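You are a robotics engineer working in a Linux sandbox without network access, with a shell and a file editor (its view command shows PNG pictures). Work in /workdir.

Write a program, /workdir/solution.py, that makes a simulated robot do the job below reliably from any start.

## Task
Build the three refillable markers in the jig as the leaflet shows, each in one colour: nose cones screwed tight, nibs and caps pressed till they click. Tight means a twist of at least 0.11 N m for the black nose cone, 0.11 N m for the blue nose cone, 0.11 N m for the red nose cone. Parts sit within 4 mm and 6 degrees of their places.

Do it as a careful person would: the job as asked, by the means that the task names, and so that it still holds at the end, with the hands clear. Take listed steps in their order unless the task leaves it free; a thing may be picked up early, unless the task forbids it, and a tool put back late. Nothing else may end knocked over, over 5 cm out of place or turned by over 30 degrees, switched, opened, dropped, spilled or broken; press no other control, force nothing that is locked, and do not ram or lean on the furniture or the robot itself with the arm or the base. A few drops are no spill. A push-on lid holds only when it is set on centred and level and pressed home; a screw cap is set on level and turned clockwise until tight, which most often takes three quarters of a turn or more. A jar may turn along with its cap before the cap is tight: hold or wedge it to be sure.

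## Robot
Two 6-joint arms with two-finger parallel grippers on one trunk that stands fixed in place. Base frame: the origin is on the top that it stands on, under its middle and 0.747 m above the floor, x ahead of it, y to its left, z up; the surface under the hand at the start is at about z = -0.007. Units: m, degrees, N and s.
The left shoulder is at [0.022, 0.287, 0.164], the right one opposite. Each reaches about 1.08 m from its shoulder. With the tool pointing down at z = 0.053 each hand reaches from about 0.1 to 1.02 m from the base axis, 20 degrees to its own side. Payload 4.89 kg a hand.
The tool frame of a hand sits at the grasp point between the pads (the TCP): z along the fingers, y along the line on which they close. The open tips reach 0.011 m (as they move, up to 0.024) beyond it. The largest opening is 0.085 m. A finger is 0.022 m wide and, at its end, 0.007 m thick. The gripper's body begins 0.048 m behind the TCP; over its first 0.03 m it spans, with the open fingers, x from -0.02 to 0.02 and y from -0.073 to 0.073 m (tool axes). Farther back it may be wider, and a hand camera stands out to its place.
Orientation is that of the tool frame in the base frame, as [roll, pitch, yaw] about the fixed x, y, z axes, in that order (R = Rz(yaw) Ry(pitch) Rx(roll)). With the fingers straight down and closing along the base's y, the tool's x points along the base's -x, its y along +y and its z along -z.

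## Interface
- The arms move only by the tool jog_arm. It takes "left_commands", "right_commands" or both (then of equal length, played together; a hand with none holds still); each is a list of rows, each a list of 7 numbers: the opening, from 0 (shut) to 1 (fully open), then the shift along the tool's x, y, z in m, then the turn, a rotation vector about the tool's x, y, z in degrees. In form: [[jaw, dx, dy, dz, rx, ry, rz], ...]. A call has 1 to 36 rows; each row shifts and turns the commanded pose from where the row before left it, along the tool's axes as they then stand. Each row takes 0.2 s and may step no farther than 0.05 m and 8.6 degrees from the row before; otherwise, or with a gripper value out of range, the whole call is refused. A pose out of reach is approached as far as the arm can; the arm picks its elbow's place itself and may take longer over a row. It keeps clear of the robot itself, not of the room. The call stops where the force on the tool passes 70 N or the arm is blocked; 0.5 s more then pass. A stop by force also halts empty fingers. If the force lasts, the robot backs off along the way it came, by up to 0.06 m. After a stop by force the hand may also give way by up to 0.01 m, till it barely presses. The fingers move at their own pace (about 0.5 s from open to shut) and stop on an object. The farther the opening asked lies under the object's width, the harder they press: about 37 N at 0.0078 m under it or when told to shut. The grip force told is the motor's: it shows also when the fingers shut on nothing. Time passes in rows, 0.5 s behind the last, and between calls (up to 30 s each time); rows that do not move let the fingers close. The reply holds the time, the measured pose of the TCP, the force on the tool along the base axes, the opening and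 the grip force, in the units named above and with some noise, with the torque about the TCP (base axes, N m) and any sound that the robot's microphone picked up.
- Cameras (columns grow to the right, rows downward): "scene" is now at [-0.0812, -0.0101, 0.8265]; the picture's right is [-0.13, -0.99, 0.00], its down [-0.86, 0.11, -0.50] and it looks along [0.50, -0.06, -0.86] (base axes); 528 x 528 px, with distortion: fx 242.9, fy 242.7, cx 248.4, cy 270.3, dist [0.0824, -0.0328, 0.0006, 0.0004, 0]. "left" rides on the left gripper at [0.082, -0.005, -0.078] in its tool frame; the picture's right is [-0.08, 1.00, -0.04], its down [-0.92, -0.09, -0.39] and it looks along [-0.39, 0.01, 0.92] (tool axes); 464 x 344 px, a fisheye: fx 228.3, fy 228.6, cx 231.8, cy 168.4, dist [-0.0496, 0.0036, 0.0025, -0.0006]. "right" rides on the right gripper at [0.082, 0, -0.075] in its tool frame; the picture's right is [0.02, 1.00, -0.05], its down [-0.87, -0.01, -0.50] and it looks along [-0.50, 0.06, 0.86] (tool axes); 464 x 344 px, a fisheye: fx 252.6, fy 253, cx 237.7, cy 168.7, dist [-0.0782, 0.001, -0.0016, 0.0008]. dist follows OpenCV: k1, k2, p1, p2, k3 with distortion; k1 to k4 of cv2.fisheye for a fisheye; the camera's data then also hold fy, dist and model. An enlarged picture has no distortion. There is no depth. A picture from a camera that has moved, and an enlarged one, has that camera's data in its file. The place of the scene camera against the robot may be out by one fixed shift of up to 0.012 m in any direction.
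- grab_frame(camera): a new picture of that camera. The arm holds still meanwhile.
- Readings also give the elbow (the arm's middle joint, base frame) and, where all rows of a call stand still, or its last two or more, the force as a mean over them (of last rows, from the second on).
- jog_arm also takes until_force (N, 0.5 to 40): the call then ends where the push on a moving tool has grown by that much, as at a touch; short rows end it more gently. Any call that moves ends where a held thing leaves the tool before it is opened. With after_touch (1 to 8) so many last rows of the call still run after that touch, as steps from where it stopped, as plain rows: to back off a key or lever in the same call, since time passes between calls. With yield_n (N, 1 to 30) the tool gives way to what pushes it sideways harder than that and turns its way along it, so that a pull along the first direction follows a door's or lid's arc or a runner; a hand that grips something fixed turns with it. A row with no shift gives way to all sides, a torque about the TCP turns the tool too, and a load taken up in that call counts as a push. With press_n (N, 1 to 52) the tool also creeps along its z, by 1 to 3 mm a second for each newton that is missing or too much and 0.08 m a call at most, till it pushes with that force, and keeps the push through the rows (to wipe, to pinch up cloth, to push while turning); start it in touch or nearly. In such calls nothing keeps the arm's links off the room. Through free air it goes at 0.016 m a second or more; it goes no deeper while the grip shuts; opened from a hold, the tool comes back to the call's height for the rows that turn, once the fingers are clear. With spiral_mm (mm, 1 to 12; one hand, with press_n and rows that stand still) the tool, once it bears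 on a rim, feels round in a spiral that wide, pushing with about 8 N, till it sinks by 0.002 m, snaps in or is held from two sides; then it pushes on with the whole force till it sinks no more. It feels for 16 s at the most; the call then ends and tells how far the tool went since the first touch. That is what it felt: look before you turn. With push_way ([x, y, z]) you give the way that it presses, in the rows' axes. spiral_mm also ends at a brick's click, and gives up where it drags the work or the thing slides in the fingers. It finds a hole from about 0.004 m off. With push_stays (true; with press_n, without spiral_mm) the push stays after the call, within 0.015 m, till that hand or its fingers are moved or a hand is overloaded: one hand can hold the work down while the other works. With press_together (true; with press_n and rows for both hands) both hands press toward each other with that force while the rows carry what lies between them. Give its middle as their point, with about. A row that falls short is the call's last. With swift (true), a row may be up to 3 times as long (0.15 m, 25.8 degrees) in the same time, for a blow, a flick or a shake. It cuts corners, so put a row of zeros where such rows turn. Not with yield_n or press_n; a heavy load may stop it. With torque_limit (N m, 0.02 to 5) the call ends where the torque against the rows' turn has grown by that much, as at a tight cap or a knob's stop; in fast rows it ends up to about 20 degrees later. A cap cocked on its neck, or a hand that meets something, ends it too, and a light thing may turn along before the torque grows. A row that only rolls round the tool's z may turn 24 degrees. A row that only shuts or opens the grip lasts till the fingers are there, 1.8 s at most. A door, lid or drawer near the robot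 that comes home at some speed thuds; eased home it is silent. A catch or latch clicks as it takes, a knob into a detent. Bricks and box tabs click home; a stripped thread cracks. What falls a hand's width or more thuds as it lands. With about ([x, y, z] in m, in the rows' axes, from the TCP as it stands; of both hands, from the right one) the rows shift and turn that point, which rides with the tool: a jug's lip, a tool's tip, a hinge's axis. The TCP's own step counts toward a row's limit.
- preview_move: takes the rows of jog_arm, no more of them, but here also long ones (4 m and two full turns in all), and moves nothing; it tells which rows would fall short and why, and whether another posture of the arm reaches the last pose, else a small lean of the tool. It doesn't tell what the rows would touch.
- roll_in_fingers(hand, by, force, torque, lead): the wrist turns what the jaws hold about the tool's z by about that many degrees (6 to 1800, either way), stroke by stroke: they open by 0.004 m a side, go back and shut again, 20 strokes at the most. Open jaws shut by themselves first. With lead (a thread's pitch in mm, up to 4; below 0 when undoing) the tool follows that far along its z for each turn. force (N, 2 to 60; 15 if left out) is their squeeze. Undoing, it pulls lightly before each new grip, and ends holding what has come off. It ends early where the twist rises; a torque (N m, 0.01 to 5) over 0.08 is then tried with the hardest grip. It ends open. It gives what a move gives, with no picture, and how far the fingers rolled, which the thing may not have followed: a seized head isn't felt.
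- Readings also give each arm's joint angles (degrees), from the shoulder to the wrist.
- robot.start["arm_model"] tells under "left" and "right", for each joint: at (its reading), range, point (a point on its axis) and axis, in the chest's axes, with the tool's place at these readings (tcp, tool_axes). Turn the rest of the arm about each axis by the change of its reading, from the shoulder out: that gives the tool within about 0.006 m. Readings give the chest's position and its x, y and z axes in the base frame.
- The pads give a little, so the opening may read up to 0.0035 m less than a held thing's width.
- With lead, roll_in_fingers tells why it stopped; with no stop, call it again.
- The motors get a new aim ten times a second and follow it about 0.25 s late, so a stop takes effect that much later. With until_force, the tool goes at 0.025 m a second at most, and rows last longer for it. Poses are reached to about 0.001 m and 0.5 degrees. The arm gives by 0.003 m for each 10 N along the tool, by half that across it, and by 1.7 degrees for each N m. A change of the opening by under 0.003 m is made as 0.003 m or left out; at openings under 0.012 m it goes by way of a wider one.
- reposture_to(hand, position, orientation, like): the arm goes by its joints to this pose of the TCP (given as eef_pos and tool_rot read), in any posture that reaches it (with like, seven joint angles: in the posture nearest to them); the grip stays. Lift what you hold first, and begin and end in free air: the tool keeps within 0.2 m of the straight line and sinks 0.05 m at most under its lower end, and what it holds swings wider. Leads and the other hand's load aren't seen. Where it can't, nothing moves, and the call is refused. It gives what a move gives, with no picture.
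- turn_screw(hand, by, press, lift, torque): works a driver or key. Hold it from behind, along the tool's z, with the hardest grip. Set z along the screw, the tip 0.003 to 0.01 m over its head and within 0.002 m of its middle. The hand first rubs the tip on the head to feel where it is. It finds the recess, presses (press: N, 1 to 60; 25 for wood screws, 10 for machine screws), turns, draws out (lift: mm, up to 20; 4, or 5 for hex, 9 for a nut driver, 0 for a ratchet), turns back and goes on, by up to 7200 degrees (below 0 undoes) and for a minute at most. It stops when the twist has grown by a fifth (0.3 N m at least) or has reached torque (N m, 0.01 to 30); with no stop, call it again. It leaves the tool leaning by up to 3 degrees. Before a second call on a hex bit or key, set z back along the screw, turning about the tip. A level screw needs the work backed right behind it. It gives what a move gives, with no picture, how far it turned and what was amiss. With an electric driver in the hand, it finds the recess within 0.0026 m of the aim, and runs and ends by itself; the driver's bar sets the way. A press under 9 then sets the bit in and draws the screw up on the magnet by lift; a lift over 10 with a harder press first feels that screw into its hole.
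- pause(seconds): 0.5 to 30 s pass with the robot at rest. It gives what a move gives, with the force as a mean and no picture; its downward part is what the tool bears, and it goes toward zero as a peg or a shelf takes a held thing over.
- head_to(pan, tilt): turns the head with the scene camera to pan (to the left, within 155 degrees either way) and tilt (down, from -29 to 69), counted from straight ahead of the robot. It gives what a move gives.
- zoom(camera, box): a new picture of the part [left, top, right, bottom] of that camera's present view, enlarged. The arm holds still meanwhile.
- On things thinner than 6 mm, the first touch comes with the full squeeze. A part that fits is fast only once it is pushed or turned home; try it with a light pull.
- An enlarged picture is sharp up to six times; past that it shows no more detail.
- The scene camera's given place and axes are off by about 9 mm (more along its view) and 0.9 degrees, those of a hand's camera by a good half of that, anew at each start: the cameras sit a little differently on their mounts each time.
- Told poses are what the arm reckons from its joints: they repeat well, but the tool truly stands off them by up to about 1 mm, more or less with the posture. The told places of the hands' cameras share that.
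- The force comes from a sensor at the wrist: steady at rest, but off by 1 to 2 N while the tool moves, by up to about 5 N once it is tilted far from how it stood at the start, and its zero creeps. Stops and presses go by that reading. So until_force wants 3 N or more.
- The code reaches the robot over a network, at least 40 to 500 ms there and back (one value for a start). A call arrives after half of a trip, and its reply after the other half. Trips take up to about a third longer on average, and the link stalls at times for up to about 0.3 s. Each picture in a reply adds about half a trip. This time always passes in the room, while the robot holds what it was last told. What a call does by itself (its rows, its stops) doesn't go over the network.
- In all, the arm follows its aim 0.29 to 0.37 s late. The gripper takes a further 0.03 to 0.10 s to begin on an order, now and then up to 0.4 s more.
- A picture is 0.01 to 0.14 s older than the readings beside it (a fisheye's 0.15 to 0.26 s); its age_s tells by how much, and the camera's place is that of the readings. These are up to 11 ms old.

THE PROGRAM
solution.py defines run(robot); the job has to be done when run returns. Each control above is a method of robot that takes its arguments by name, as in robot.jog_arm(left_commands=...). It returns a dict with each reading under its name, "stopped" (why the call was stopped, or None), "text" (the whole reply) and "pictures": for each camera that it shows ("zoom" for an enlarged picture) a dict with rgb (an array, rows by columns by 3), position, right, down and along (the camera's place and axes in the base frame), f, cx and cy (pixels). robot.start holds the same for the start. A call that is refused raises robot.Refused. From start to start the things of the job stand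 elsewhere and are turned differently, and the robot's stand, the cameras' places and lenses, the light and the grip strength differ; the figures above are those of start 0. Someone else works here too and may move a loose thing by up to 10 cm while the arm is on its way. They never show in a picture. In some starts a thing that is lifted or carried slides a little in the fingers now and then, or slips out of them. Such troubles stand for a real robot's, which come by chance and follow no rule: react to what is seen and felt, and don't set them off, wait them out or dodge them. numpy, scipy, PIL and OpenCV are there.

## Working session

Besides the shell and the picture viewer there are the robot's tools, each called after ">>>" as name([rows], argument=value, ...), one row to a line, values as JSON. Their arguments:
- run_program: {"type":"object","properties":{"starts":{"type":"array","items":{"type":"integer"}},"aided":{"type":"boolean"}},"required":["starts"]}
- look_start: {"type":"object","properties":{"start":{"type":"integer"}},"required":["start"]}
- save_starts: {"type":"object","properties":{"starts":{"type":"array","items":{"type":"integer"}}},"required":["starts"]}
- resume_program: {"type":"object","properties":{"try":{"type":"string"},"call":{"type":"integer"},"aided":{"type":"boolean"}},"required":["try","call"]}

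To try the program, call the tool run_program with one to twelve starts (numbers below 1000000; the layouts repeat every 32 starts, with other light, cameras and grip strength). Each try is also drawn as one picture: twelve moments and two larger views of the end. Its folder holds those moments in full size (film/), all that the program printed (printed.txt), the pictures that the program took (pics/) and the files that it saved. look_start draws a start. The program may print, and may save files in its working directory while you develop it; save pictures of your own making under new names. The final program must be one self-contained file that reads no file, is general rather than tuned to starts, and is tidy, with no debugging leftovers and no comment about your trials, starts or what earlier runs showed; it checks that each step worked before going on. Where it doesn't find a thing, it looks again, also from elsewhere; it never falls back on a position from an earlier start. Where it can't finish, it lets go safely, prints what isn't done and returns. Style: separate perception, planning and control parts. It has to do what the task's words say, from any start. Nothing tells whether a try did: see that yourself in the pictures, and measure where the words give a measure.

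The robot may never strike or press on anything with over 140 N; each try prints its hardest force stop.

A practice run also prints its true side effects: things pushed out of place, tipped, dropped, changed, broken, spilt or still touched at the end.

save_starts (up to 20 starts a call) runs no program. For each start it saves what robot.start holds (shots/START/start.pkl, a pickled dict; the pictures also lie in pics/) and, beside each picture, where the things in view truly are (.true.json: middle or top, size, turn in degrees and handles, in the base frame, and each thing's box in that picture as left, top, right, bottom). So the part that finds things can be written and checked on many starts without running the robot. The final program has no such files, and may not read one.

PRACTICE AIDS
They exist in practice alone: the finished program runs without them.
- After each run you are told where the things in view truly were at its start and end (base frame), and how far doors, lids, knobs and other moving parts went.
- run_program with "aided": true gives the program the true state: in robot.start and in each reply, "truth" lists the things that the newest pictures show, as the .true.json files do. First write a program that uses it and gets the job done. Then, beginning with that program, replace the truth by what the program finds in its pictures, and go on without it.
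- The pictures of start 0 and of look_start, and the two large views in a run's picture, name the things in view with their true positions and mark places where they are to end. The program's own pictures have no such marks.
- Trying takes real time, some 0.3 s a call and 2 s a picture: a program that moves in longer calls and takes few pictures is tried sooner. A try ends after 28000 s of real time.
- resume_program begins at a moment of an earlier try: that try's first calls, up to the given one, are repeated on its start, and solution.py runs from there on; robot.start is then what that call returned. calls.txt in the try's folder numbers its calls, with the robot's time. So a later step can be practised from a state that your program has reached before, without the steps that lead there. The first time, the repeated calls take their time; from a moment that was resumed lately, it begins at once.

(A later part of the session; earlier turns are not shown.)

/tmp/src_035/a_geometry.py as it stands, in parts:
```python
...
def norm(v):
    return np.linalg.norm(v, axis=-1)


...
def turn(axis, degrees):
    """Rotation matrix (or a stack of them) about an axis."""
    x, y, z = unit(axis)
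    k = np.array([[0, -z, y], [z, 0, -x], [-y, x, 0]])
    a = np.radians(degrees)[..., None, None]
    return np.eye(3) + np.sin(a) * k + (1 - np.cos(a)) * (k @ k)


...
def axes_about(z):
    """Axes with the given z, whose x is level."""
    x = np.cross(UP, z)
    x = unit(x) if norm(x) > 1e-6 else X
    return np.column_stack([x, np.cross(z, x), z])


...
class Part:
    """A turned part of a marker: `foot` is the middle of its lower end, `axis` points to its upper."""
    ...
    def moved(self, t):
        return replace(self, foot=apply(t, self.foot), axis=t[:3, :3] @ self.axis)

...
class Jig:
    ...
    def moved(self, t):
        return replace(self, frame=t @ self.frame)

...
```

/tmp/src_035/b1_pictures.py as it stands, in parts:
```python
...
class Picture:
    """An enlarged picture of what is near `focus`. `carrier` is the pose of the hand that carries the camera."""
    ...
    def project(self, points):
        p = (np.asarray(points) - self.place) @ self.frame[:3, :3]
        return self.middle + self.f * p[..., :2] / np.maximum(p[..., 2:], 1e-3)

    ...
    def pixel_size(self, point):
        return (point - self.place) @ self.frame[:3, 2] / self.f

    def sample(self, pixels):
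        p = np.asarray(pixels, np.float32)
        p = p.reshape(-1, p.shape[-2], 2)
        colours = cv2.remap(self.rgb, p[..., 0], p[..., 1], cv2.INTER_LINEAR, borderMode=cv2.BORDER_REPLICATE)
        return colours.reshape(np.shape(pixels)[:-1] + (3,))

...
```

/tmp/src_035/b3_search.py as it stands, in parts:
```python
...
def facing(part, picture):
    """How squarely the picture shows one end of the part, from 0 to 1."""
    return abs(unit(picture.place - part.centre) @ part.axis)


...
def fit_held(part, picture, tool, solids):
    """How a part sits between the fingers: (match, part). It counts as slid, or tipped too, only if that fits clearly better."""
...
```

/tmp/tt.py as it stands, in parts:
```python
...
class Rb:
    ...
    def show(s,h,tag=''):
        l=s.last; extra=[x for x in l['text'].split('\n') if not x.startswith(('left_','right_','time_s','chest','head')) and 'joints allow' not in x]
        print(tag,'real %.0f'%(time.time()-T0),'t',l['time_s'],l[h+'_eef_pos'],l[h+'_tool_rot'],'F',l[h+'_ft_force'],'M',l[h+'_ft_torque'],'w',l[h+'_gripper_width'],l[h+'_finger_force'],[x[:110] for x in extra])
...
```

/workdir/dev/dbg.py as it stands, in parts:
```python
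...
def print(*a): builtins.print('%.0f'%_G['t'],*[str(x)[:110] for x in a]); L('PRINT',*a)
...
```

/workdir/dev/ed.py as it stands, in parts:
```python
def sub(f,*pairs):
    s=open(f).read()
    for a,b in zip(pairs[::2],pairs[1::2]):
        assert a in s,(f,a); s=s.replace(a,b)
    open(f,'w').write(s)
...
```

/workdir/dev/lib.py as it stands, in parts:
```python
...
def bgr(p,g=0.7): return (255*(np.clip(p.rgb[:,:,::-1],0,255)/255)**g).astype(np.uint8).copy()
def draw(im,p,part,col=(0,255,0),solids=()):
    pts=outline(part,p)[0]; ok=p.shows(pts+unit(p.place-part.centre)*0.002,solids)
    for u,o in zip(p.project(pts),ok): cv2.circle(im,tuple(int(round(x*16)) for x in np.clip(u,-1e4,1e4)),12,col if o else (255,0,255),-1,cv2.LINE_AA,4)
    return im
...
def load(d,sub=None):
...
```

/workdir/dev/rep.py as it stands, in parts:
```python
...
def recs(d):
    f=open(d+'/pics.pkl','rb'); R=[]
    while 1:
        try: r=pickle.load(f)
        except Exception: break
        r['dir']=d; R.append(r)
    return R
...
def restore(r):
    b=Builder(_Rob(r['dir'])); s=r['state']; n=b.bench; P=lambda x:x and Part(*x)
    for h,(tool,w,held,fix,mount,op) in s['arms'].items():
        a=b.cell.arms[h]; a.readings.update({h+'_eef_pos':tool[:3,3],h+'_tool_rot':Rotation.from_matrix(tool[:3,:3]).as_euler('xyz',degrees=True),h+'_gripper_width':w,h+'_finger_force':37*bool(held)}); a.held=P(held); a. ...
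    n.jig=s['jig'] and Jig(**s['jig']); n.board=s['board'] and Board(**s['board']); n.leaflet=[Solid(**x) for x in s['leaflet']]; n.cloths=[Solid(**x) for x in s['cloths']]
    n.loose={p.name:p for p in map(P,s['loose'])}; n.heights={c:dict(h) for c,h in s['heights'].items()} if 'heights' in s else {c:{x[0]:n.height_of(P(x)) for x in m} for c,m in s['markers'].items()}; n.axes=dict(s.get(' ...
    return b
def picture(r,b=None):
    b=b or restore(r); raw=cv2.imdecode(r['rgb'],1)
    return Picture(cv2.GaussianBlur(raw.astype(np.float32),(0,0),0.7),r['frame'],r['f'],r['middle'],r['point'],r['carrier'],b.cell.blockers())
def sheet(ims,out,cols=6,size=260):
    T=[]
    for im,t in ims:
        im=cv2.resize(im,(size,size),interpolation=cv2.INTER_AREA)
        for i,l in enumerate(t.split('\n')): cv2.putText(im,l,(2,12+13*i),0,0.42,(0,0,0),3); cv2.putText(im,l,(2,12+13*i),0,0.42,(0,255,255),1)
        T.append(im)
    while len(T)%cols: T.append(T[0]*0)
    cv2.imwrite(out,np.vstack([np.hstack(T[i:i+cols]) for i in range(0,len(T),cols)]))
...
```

```bash
cd /workdir && cat > dev/show.py <<'E'
# show.py RUN START FROM TO [cols size tags]
exec(open('/workdir/dev/rep.py').read())
A=sys.argv; R=recs('/workdir/runs/%s_start%s'%(A[1],A[2])); ims=[]
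for r in R:
    if 'rgb' in r and int(A[3])<=r['call']<=int(A[4]) and (len(A)<8 or r['tag'] in A[7]):
        b=restore(r); p=picture(r,b); im=bgr(p); job=r['state']['job']
        for a in b.cell.arms.values():
            if a.held is not None: draw(im,p,a.held.moved(a.tool))
        q=b.bench.loose.get(job and '%s %s'%job[::-1])
        if q is not None: draw(im,p,q)
        ims.append((im,'%s #%d'%(r['tag'],r['call'])))
sheet(ims,'v/a.png',int(A[5]) if len(A)>5 else 4,int(A[6]) if len(A)>6 else 350)
E
export OMP_NUM_THREADS=1; timeout 200 python dev/show.py 035 10 640 739 5 300 inspect,confirm,see_held
```

```text
(no output)
```

View /workdir/v/a.png

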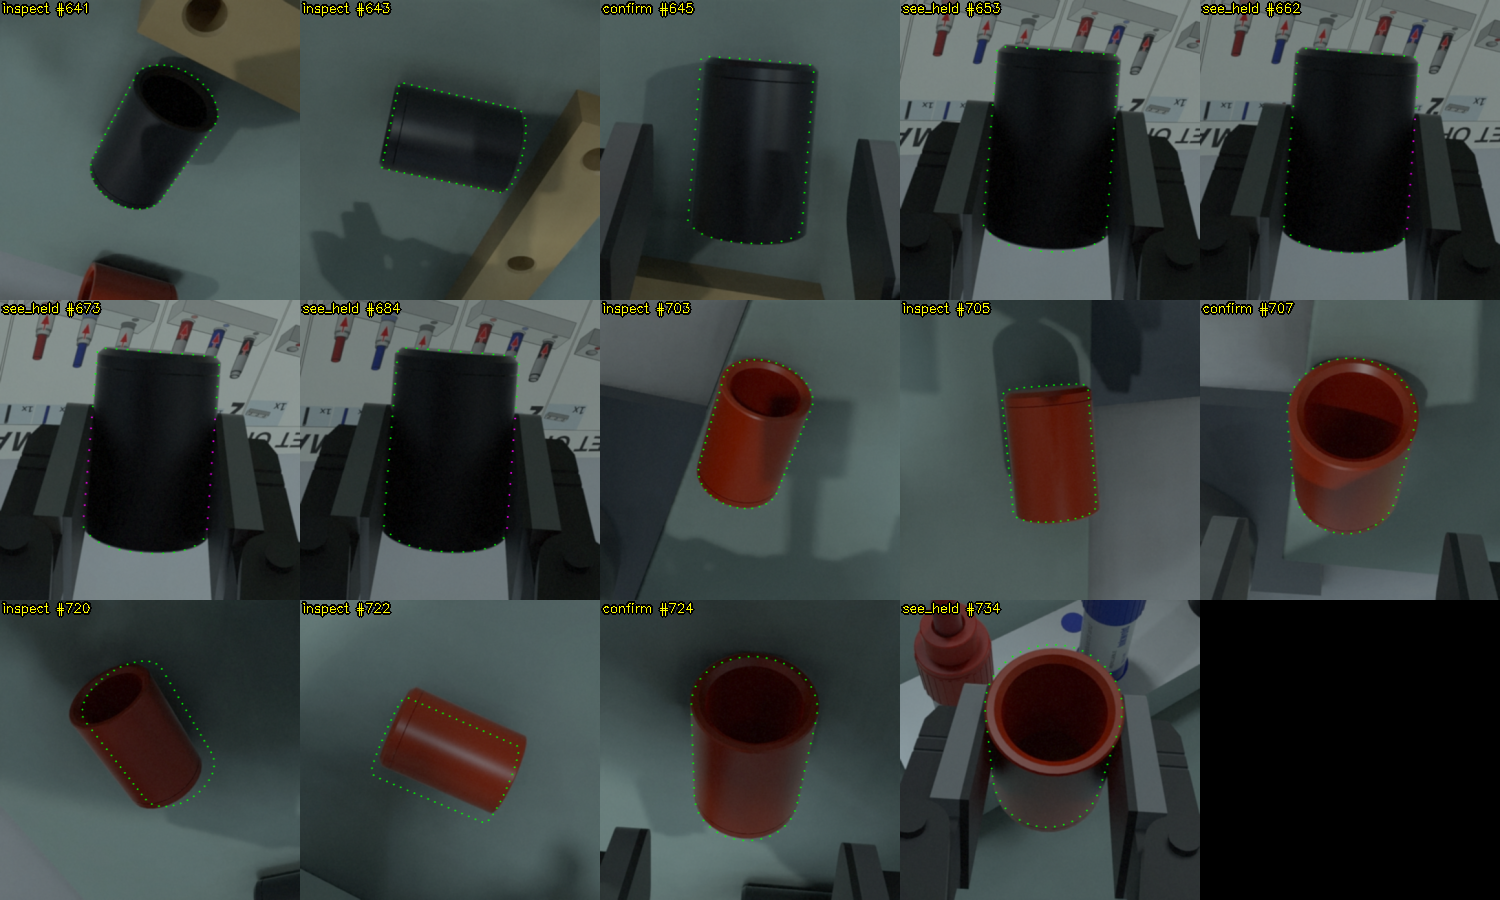

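```bash
cd /workdir && cat > /tmp/t37.py <<'E'
exec(open('/workdir/dev/rep.py').read())
D=[]
for d in sorted(glob.glob('/workdir/runs/03[0125]_*')):
    R=[r for r in recs(d) if 'rgb' in r]
    for i,r in enumerate(R):
        job=r['state']['job']
        if not job or job[0]!='cap': continue
        if r['tag']=='confirm':
            b=restore(r); q=b.bench.loose.get(job[1]+' cap')
            if q is None or norm(q.centre-r['point'])>0.003: continue
            for x in R[i-2:i+1]:
                p=picture(x,b); t=x['truth'].get(job[1]+' broad cap')
                if facing(q,p)>0.3 and t and norm(q.centre-t['centre'])<0.004: D.append((d[-11:].strip('/')+'#%d'%x['call'],x['tag'],vars(q),x['rgb'],x['frame'],x['f'],x['middle'],t))
        if r['tag']=='see_held':
            b=restore(r); a=b.cell.arms[r['cam']]; p=picture(r,b); q=a.held.moved(a.tool)
            if facing(q,p)>0.3: q=fit_held(q,p,a.tool,[])[1]; D.append((d[-11:].strip('/')+'#%d'%r['call'],r['tag'],vars(q),r['rgb'],r['frame'],r['f'],r['middle'],r['truth'].get(job[1]+' broad cap')))
pickle.dump(D,open('/tmp/caps.pkl','wb')); print(len(D))
E
cat > /tmp/t38.py <<'E'
exec(open('/workdir/dev/rep.py').read())
D=pickle.load(open('/tmp/caps.pkl','rb')); O=[]
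for n,tag,q,rgb,fr,f,m,t in D:
    cap=Part(**q); p=Picture(cv2.GaussianBlur(cv2.imdecode(rgb,1).astype(np.float32),(0,0),0.7),fr,f,m,cap.centre,None,[])
    top=cap.axis@(p.place-cap.centre)>0; around=turn(cap.axis,np.arange(0,360,5))@axes_about(cap.axis)[:,0]*cap.radius; c=cap.top if top else cap.foot
    S=lambda r:p.sample(p.project(c+np.multiply.outer(r,around)))
    l=np.log(S([0.2,0.4,0.6,0.87]).min(-1)+4); old=np.median(l[3])-np.percentile(l[:3],30)
    a,b=S([0.5,0.55,0.6,0.65]).mean(0),S([0.82,0.85,0.88]).mean(0)
    d1=np.log((b.mean(-1)+1)/(a.mean(-1)+1)); d2=np.log((b+1.5)/(a+1.5)).mean(-1)
    u=p.project(c); h=cap.radius*1.5/p.pixel_size(c); im=cv2.getRectSubPix(p.rgb,(int(2*h),)*2,tuple(map(float,u))); im=(255*np.clip(im[...,::-1]/np.percentile(im,98),0,1)**0.6).astype(np.uint8)
    O.append((np.median(d2),np.percentile(d2,70),np.median(d1),old,facing(cap,p),n,im))
O.sort(key=lambda o:o[0]); print(np.array([o[0] for o in O]).round(2))
mid=sorted(sorted(O,key=lambda o:abs(o[0]-0.2))[:40],key=lambda o:o[0])
sheet([(o[-1],'%.2f %.2f %.2f\nold %.2f f%.2f\n%s'%o[:-1]) for o in mid],'v/a.png',8,180)
E
export OMP_NUM_THREADS=1; timeout 500 python /tmp/t37.py && timeout 100 python /tmp/t38.py
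```

```text
381
[-0.08 -0.08 -0.07 -0.07 -0.06 -0.06 -0.06 -0.06 -0.06 -0.06 -0.06 -0.06 -0.05 -0.05 -0.05 -0.05 -0.05 -0.05 -0.05 -0.05 -0.05 -0.05 -0.05 -0.05 -0.05 -0.04 -0.04 -0.04 -0.04 -0.04 -0.04 -0.04 -0.04
 -0.04 -0.04 -0.04 -0.04 -0.03 -0.03 -0.03 -0.03 -0.03 -0.03 -0.03 -0.03 -0.03 -0.03 -0.03 -0.03 -0.02 -0.02 -0.02 -0.02 -0.02 -0.02 -0.02 -0.02 -0.02 -0.02 -0.02 -0.02 -0.02 -0.02 -0.02 -0.02 -0.02
 -0.02 -0.02 -0.02 -0.02 -0.02 -0.02 -0.02 -0.01 -0.01 -0.01 -0.01 -0.01 -0.01 -0.01 -0.01 -0.01 -0.01 -0.01 -0.01 -0.01 -0.01 -0.01 -0.01 -0.01 -0.01 -0.01 -0.01 -0.   -0.   -0.   -0.   -0.   -0.
 -0.   -0.   -0.   -0.   -0.   -0.   -0.   -0.   -0.   -0.    0.    0.    0.    0.01  0.01  0.01  0.01  0.01  0.01  0.01  0.01  0.01  0.01  0.01  0.01  0.01  0.01  0.01  0.01  0.01  0.01  0.01  0.01
  0.01  0.01  0.01  0.01  0.01  0.01  0.01  0.01  0.01  0.01  0.01  0.02  0.02  0.02  0.02  0.02  0.02  0.02  0.02  0.02  0.02  0.02  0.02  0.02  0.02  0.02  0.02  0.02  0.02  0.02  0.02  0.02  0.02
  0.02  0.02  0.02  0.02  0.02  0.03  0.03  0.03  0.03  0.03  0.03  0.03  0.03  0.03  0.03  0.03  0.03  0.03  0.03  0.03  0.03  0.03  0.03  0.03  0.03  0.04  0.04  0.04  0.04  0.04  0.04  0.04  0.04
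  0.04  0.04  0.04  0.04  0.04  0.04  0.04  0.04  0.04  0.04  0.04  0.04  0.04  0.04  0.05  0.05  0.05  0.05  0.05  0.05  0.05  0.05  0.05  0.05  0.05  0.05  0.05  0.06  0.06  0.06  0.06  0.06  0.06
  0.06  0.06  0.06  0.06  0.06  0.06  0.06  0.06  0.07  0.07  0.07  0.07  0.07  0.07  0.07  0.07  0.08  0.08  0.08  0.08  0.08  0.09  0.09  0.09  0.1   0.1   0.1   0.11  0.11  0.11  0.11  0.12  0.12
  0.12  0.12  0.12  0.13  0.15  0.15  0.18  0.19  0.22  0.24  0.27  0.28  0.31  0.32  0.34  0.36  0.36  0.38  0.38  0.38  0.38  0.39  0.4   0.41  0.42  0.43  0.44  0.46  0.48  0.5   0.51  0.51  0.52
  0.52  0.53  0.53  0.53  0.55  0.56  0.57  0.57  0.59  0.59  0.6   0.61  0.61  0.61  0.61  0.62  0.63  0.63  0.63  0.65  0.65  0.66  0.69  0.7   0.71  0.73  0.73  0.74  0.75  0.76  0.77  0.77  0.77
  0.8   0.8   0.81  0.82  0.83  0.83  0.83  0.84  0.84  0.85  0.85  0.85  0.9   0.9   0.91  0.95  0.96  0.99  0.99  1.    1.02  1.02  1.04  1.04  1.06  1.06  1.09  1.11  1.11  1.12  1.14  1.15  1.15
  1.17  1.18  1.19  1.25  1.29  1.32  1.32  1.33  1.33  1.4   1.43  1.48  1.48  1.63  1.63  1.73  1.8   2.32]
```

View /workdir/v/a.png

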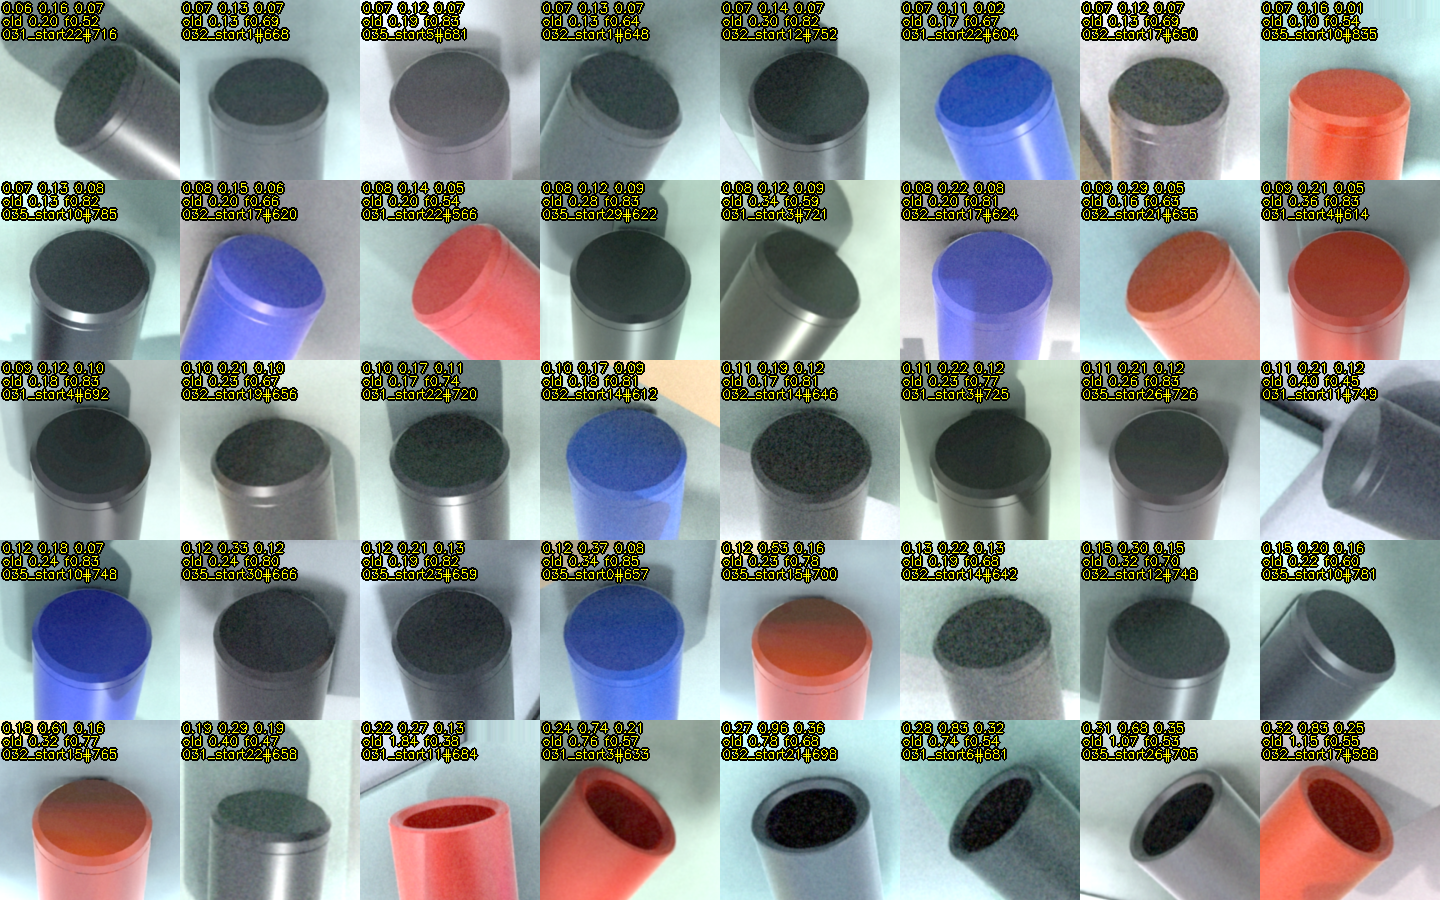

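```bash
cd /workdir && cat /tmp/t38.py && grep -n "def wrong_way_round" -A48 src/b3_search.py
```

```text
exec(open('/workdir/dev/rep.py').read())
D=pickle.load(open('/tmp/caps.pkl','rb')); O=[]
for n,tag,q,rgb,fr,f,m,t in D:
    cap=Part(**q); p=Picture(cv2.GaussianBlur(cv2.imdecode(rgb,1).astype(np.float32),(0,0),0.7),fr,f,m,cap.centre,None,[])
    top=cap.axis@(p.place-cap.centre)>0; around=turn(cap.axis,np.arange(0,360,5))@axes_about(cap.axis)[:,0]*cap.radius; c=cap.top if top else cap.foot
    S=lambda r:p.sample(p.project(c+np.multiply.outer(r,around)))
    l=np.log(S([0.2,0.4,0.6,0.87]).min(-1)+4); old=np.median(l[3])-np.percentile(l[:3],30)
    a,b=S([0.5,0.55,0.6,0.65]).mean(0),S([0.82,0.85,0.88]).mean(0)
    d1=np.log((b.mean(-1)+1)/(a.mean(-1)+1)); d2=np.log((b+1.5)/(a+1.5)).mean(-1)
    u=p.project(c); h=cap.radius*1.5/p.pixel_size(c); im=cv2.getRectSubPix(p.rgb,(int(2*h),)*2,tuple(map(float,u))); im=(255*np.clip(im[...,::-1]/np.percentile(im,98),0,1)**0.6).astype(np.uint8)
    O.append((np.median(d2),np.percentile(d2,70),np.median(d1),old,facing(cap,p),n,im))
O.sort(key=lambda o:o[0]); print(np.array([o[0] for o in O]).round(2))
mid=sorted(sorted(O,key=lambda o:abs(o[0]-0.2))[:40],key=lambda o:o[0])
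sheet([(o[-1],'%.2f %.2f %.2f\nold %.2f f%.2f\n%s'%o[:-1]) for o in mid],'v/a.png',8,180)
166:def wrong_way_round(cap, picture):
167-    """Whether the open end of the cap is not at its foot; the bore looks much darker than the rim around it."""
168-    top_shows = cap.axis @ (picture.place - cap.centre) > 0
169-    around = turn(cap.axis, np.arange(0, 360, 10)) @ axes_about(cap.axis)[:, 0] * cap.radius
170-    rings = (cap.top if top_shows else cap.foot) + np.multiply.outer([0.2, 0.4, 0.6, 0.87], around)
171-    light = np.log(picture.sample(picture.project(rings)).min(-1) + 4)
172-    hollow = np.median(light[3]) - np.percentile(light[:3], 30) > 0.52
173-    return hollow == top_shows
174-
175-
176-def fit_held(part, picture, tool, solids):
177-    """How a part sits between the fingers: (match, part). It counts as slid, or tipped too, only if that fits clearly better."""
178-    across = unit(np.cross(tool[:3, 1], part.centre - picture.place))
179-    axes = np.column_stack([across, tool[:3, 1], np.cross(across, tool[:3, 1])])  # z is the depth, which hardly shows
180-    fits = [(fit_outlines([part], [picture], freedom((shift, 0.0005, 0.0002), (0.3, tip, 0.3), axes), reach, solids), odds)
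181-            for shift, tip, reach, odds in ((0.0004, 0.2, 0.001, 0), (0.004, 0.3, 0.005, 0.05), (0.004, 8, 0.007, 0.22))]
182-    fit = max(fits, key=lambda f: f[0].match - f[1])[0]
183-    return fit.match, part.moved(fit.motion)
```

```bash
cd /workdir && wc -l src/*.py && diff -r src /tmp/src_035 && cat dev/ed.py dev/seg.sh && ls
```

```text
   558 src/a_geometry.py
    67 src/b1_pictures.py
   193 src/b2_fit.py
   183 src/b3_search.py
   125 src/c1_routes.py
   231 src/c2_plans.py
   194 src/d_control.py
   276 src/e1_scout.py
   317 src/e2_builder.py
  2144 total
def sub(f,*pairs):
    s=open(f).read()
    for a,b in zip(pairs[::2],pairs[1::2]):
        assert a in s,(f,a); s=s.replace(a,b)
    open(f,'w').write(s)
def cut(f,a,b,new):
    s=open(f).read(); i=s.index(a); j=s.index(b,i+1) if b else len(s); open(f,'w').write(s[:i]+new+s[j:])
#!/bin/bash
# seg.sh RUN START FROM TO [grep -v pattern]
sed -E 's/ +/ /g; s/stopped in row ([0-9]+) \((left|right) hand\): /STOP\1 /; s/the force on the tool changed.*/force/; s/the torque grew.*/torque/; s/(until_|_limit|press_n)//g' /workdir/runs/$1_start$2/log.txt | awk -v a=$3 -v b=$4 '{n=substr($2,2)+0; if(n>=a && n<=b) {$1=""; print}}' | grep -Ev "${5:-xxxx}" | tr -d "'," | sed -E 's/([ \[-])0\./\1./g; s/ cpu[0-9.]+//' | cut -c1-${W:-200}
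dev
last.sh
mont.py
pics
runs
shots
solution.py
src
start0
truth_tab.py
v
```

```bash
cd /workdir && export OMP_NUM_THREADS=1 && cat > /tmp/t39.py <<'EOF'
exec(open('/workdir/dev/rep.py').read())
D=pickle.load(open('/tmp/caps.pkl','rb')); O=[]
for n,tag,q,rgb,fr,f,m,t in D:
    cap=Part(**q); p=Picture(cv2.GaussianBlur(cv2.imdecode(rgb,1).astype(np.float32),(0,0),0.7),fr,f,m,cap.centre,None,[])
    top=cap.axis@(p.place-cap.centre)>0; around=turn(cap.axis,np.arange(0,360,5))@axes_about(cap.axis)[:,0]*cap.radius; c=cap.top if top else cap.foot
    rs=np.round(np.arange(0.05,1.01,0.05),2)
    S=p.sample(p.project(c+np.multiply.outer(rs,around)))
    S2=lambda r:p.sample(p.project(c+np.multiply.outer(r,around)))
    a,b=S2([0.5,0.55,0.6,0.65]).mean(0),S2([0.82,0.85,0.88]).mean(0)
    lab=np.median(np.log((b+1.5)/(a+1.5)).mean(-1))>0.205
    O.append((lab,S,n,cap.colour if hasattr(cap,'colour') else ''))
pickle.dump(O,open('/tmp/caps2.pkl','wb'))
EOF
timeout 300 python3 /tmp/t39.py; cat > /tmp/t40.py <<'EOF'
import pickle, numpy as np, itertools
O=pickle.load(open('/tmp/caps2.pkl','rb')); lab=np.array([o[0] for o in O]); S=np.array([o[1] for o in O]); rs=np.round(np.arange(0.05,1.01,0.05),2)
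print(S.shape,lab.sum())
res=[]
for ch,off,(r0,r1),(i0,i1),pr,pi in itertools.product(['min','logmean','mean'],[0.5,1.5,3],[(.8,.8),(.8,.85),(.85,.85),(.8,.9),(.85,.9)],[(.05,.6),(.2,.6),(.4,.6),(.5,.65),(.5,.7),(.2,.7),(.05,.5),(.3,.65)],[30,50],[10,20,30,50]):
    L={'min':lambda:np.log(S.min(-1)+off),'logmean':lambda:np.log(S+off).mean(-1),'mean':lambda:np.log(S.mean(-1)+off)}[ch]() if not res or res[-1][1][:2]!=(ch,off) else L
    a=L[:,(rs>=r0)&(rs<=r1)].reshape(len(S),-1); b=L[:,(rs>=i0)&(rs<=i1)].reshape(len(S),-1)
    v=np.percentile(a,pr,axis=1)-np.percentile(b,pi,axis=1)
    lo,hi=v[~lab].max(),v[lab].min()
    res.append(((hi-lo)/(v[~lab].std()+1e-9),(ch,off,r0,r1,i0,i1,pr,pi),np.sort(v[~lab])[-3:].round(2),np.sort(v[lab])[:4].round(2)))
res.sort(key=lambda r:-r[0])
for r in res[:14]: print(round(r[0],2),*r[1:])
EOF
timeout 500 python3 /tmp/t40.py
```

```text
(381, 20, 72, 3) 109
8.27 ('min', 0.5, 0.8, 0.85, 0.5, 0.65, 50, 50) [0.16 0.18 0.22] [0.62 0.63 0.64 0.65]
6.71 ('min', 0.5, 0.8, 0.85, 0.5, 0.7, 50, 50) [0.16 0.18 0.22] [0.53 0.54 0.58 0.59]
6.56 ('min', 0.5, 0.8, 0.8, 0.5, 0.65, 50, 50) [0.12 0.13 0.19] [0.44 0.45 0.47 0.5 ]
5.99 ('min', 0.5, 0.8, 0.85, 0.4, 0.6, 50, 30) [0.37 0.38 0.38] [0.87 1.06 1.12 1.14]
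5.93 ('min', 0.5, 0.8, 0.85, 0.5, 0.65, 50, 30) [0.36 0.39 0.39] [0.85 1.06 1.17 1.18]
5.88 ('min', 0.5, 0.8, 0.85, 0.5, 0.7, 50, 30) [0.37 0.39 0.39] [0.84 1.04 1.2  1.23]
5.86 ('min', 0.5, 0.8, 0.85, 0.4, 0.6, 50, 50) [0.19 0.23 0.24] [0.57 0.67 0.7  0.74]
5.68 ('min', 0.5, 0.8, 0.9, 0.4, 0.6, 50, 30) [0.48 0.51 0.52] [1.32 1.32 1.33 1.36]
5.3 ('min', 0.5, 0.8, 0.85, 0.3, 0.65, 50, 30) [0.37 0.39 0.42] [0.87 1.06 1.07 1.07]
5.29 ('min', 0.5, 0.8, 0.8, 0.4, 0.6, 50, 30) [0.33 0.35 0.39] [0.78 0.93 0.95 0.97]
5.29 ('logmean', 3, 0.8, 0.85, 0.5, 0.65, 50, 50) [0.14 0.14 0.16] [0.34 0.34 0.36 0.36]
5.22 ('min', 0.5, 0.8, 0.8, 0.5, 0.65, 50, 30) [0.33 0.35 0.39] [0.75 0.97 0.98 1.04]
5.21 ('min', 0.5, 0.8, 0.9, 0.5, 0.7, 50, 30) [0.5  0.54 0.54] [1.24 1.33 1.38 1.41]
5.19 ('min', 0.5, 0.8, 0.85, 0.2, 0.7, 50, 30) [0.36 0.4  0.42] [0.88 0.93 0.98 0.98]
```

```bash
cd /workdir && python3 - <<'EOF'
exec(open('dev/ed.py').read())
sub('src/b3_search.py',
"np.arange(0, 360, 10)) @ axes_about(cap.axis)[:, 0] * cap.radius\n    rings = (cap.top if top_shows else cap.foot) + np.multiply.outer([0.2, 0.4, 0.6, 0.87], around)",
"np.arange(0, 360, 5)) @ axes_about(cap.axis)[:, 0] * cap.radius\n    rings = (cap.top if top_shows else cap.foot) + np.multiply.outer([0.5, 0.55, 0.6, 0.65, 0.8, 0.85], around)",
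".min(-1) + 4)\n    hollow = np.median(light[3]) - np.percentile(light[:3], 30) > 0.52",
".min(-1) + 0.5)\n    hollow = np.median(light[4:]) - np.median(light[:4]) > 0.4")
EOF
W=230 dev/seg.sh 035 15 630 650; echo; W=230 dev/seg.sh 035 24 648 668
```

```text
 #630 jog l 26 [.4131 .0316 .0825] 34.1 F [.2 .4 -.6] M .0 w .0848 .1
 #631 pic 114 inspect left d0.17 el60
 #631 locate [.8216 <black nib [.407 .0307 .0042] ax[ .85 -.52 . ] err[. .7 .2] tilt90>]
 #631 < inspect [<black nib [.407 .0307 .0042] ax[ .85 -.52 . ] err[. .7 .2] tilt90> [pic113 pic114]]
 #631 > reach left <G c1.8 m6.0 w10 > <black nib [.407 .0307 .0042] ax[ .85 -.52 . ] err[. .7 .2] tilt90> [pic113 pic114]
 #632 jog l 8 [.4208 .0217 .0613] 2.0 F [-.5 .8 -1.0] M .02 w .0221 .0
 #632 > confirm left <black nib [.407 .0307 .0042] ax[ .85 -.52 . ] err[. .7 .2] tilt90> [pic113 pic114]
 #633 pic 115 confirm left d0.16 el73
 #633 fit_outlines .75 n168 [ . -.2 .1] <black nib [.4071 .0304 .0043] ax[ .85 -.52 . ] err[.1 .4 .3] tilt90>
 #633 fit_outlines .60 n56 [ . -. .] <black nib [.4071 .0304 .0043] ax[ .85 -.52 . ] err[.1 .4 .3] tilt90>
 #633 < confirm [ .0001 -.0007 -.0006]
 #634 jog l 2 [.4209 .0221 .0562] 1.4 F [-.5 1.2 -.7] M .03 w .0221 .1
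 #635 jog l 12 {force: 4} [.4207 .0221 .0266] 1.4 F [-.4 .4 -.9] M .03 w .0221 .1
 #635 < reach <G c1.8 m6.0 w10 >
 #635 > lift left <G c1.8 m6.0 w10 > <black nib [.4071 .0304 .0043] ax[ .85 -.52 . ] err[.1 .4 .3] tilt90>
 #636 jog l 2 [.4221 .0214 .0302] 1.4 F [.6 -.2 6.9] M .01 w .0 21.5
 #637 jog l 2 [.4223 .0212 .0306] 1.4 F [-.4 .5 -1.3] M .0 w .0221 .0
 #638 jog l 4 [.4203 .0227 .062] 1.3 F [-.4 .9 -1.3] M .0 w .0221 .0
 #638 ! lift Trouble(the fingers did not get it)
 #638 ! add Trouble(the fingers did not get it)
 #638 PRINT black nib: the fingers did not get it
 #638 > survey
 #638 > jig_is_in_place
 #639 jog l 29 [.2699 -.0471 .1109] -81.8 F [.5 .0 -.4] M .02 w .0851 .0
 #640 pic 116 ? left d0.17 el80
 #640 < jig_is_in_place True
 #640 > look_over [ .3532 -.142 -.0008] [right]
 #641 jog l 36 [.2538 .5452 .374] -49.8 F [-.2 1.1 -.9] M .01 w .0851 .0
 #642 jog l 13 [.2384 .7798 .4034] -32.9 F [-.1 .5 -1.2] M -.01 w .0851 .0
 #643 jog r 19 [.3467 -.1868 .3603] -71.9 F [.0 -.6 .8] M .0 w .0851 .0
 #644 pic 117 look_over right d0.47 el69
 #645 pic 118 look_over right d0.47 el68
 #645 < look_over [pic117 pic118]
 #645 > look_over [ .386 -.3698 -.0008] [right]
 #646 jog r 28 [.3932 -.325 .3605] 83.0 F [-.5 -.4 .4] M .0 w .0851 .1
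 #647 pic 119 look_over right d0.47 el68
 #648 pic 120 look_over right d0.47 el69
 #648 < look_over [pic119 pic120]
 #648 > look_over [ .3232 .0669 -.0008] [left]
 #649 jog r 13 [.3599 -.4707 .4997] -15.7 F [-.1 -.7 .2] M -.01 w .0851 .1
 #650 jog l 33 [.3225 .0993 .3563] -58.2 F [-.3 1.2 -1.3] M .0 w .0851 .1

 #648 jog r 36 [.455 -.145 .075] 128.2 F [.2 .9 -.4] M -.04 w .0851 .1
 #649 pic 109 inspect right d0.17 el45
 #649 locate [.8846 <black nib [ .4517 -.1605 .0041] ax[ .01 -1. . ] err[ .7 -.5 .1] tilt90>]
 #649 < inspect [<black nib [ .4517 -.1605 .0041] ax[ .01 -1. . ] err[ .7 -.5 .1] tilt90> [pic108 pic109]]
 #649 > reach right <G c0.9 m6.0 w10 > <black nib [ .4517 -.1605 .0041] ax[ .01 -1. . ] err[ .7 -.5 .1] tilt90> [pic108 pic109]
 #650 jog r 36 [.4518 -.1771 .061] -83.6 F [-.9 .7 1.1] M .0 w .0224 .0
 #650 > confirm right <black nib [ .4517 -.1605 .0041] ax[ .01 -1. . ] err[ .7 -.5 .1] tilt90> [pic108 pic109]
 #651 pic 110 confirm right d0.16 el46
 #651 fit_outlines .85 n168 [-.5 -. -.1] <black nib [ .4511 -.1605 .004 ] ax[ .01 -1. . ] err[ .1 -.5 . ] tilt90>
 #651 fit_outlines .80 n56 [-. -. -.] <black nib [ .4511 -.1605 .004 ] ax[ .01 -1. . ] err[ .1 -.5 . ] tilt90>
 #651 < confirm [-.0006 -.0001 -.0001]
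 #652 jog r 2 [.4509 -.1767 .0558] -83.5 F [-.7 .8 .9] M .02 w .0224 .0
 #653 jog r 12 {force: 4} [.4513 -.1757 .0261] -83.4 F [-.8 .8 1.2] M .02 w .0224 .1
 #654 jog r 2 [.451 -.1769 .0263] -83.5 F [-.8 .4 .6] M .01 w .0224 .0
 #654 < reach <G c0.9 m6.0 w10 >
 #654 > lift right <G c0.9 m6.0 w10 > <black nib [ .4511 -.1605 .004 ] ax[ .01 -1. . ] err[ .1 -.5 . ] tilt90>
 #655 jog r 2 [.4521 -.1771 .0298] -83.7 F [-.7 -.8 9.1] M -.02 w .0 28.8
 #656 jog r 2 [.4522 -.1773 .03] -83.7 F [-.7 .4 1.0] M .01 w .0221 .0
 #657 jog r 4 [.4508 -.1762 .0609] -83.5 F [-.8 .8 .4] M .0 w .0221 .1
 #657 ! lift Trouble(the fingers did not get it)
 #657 ! add Trouble(the fingers did not get it)
 #657 PRINT black nib: the fingers did not get it
 #657 > add nib black
 #657 > inspect <black nib [ .4511 -.1605 .004 ] ax[ .01 -1. . ] err[ .1 -.5 . ] tilt90>
 #658 jog r 10 [.4635 -.1716 .0744] -134.5 F [-.9 .7 .0] M .02 w .0848 .0
 #659 pic 111 inspect right d0.17 el45
 #659 locate [.8067 <black nib [ .4584 -.1559 .0039] ax[-.23 -.97 . ] err[-.6 .1 -.1] tilt90>]
 #660 jog r 23 [.4843 -.1556 .0707] 13.8 F [-1.2 .5 -.1] M .04 w .0848 .1
 #661 pic 112 inspect right d0.17 el80
 #661 locate [.8956 <black nib [ .4586 -.1557 .004 ] ax[-.23 -.97 . ] err[-.4 .3 . ] tilt90>]
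 #661 < inspect [<black nib [ .4586 -.1557 .004 ] ax[-.23 -.97 . ] err[-.4 .3 . ] tilt90> [pic111 pic112]]
 #661 > reach right <G c1.7 m6.0 w10 > <black nib [ .4586 -.1557 .004 ] ax[-.23 -.97 . ] err[-.4 .3 . ] tilt90> [pic111 pic112]
 #662 jog r 15 [.4551 -.1714 .0607] -68.1 F [-.6 .8 .7] M .0 w .0221 .1
 #662 > confirm right <black nib [ .4586 -.1557 .004 ] ax[-.23 -.97 . ] err[-.4 .3 . ] tilt90> [pic111 pic112]
 #663 pic 113 confirm right d0.16 el46
 #663 fit_outlines .86 n168 [-. -.1 . ] <black nib [ .4586 -.1557 .004 ] ax[-.23 -.97 . ] err[-.4 .3 . ] tilt90>
 #663 fit_outlines .81 n56 [. . .] <black nib [ .4586 -.1557 .004 ] ax[-.23 -.97 . ] err[-.4 .3 . ] tilt90>
 #663 < confirm [-.0001 -.0004 .0001]
 #664 jog r 2 [.4551 -.1712 .0563] -68.3 F [-1.0 .6 .9] M .0 w .0221 .1
 #665 jog r 12 {force: 4} [.4547 -.1716 .0267] -68.3 F [-1.3 .8 .8] M -.01 w .0221 .0
 #665 < reach <G c1.7 m6.0 w10 >
 #665 > lift right <G c1.7 m6.0 w10 > <black nib [ .4586 -.1557 .004 ] ax[-.23 -.97 . ] err[-.4 .3 . ] tilt90>
 #666 jog r 2 [.4547 -.1716 .027] -68.3 F [-.9 .7 2.2] M .0 w .0081 40.2
 #667 jog r 4 [.4543 -.1715 .0613] -68.3 F [-.9 .5 .5] M -.02 w .0081 39.8
 #667 > insert right
 #668 jog r 27 [.3448 .0619 .1821] -3.0 F [-.2 2.2 -1.5] M .05 w .0081 39.9
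 #668 > see_target right black
```

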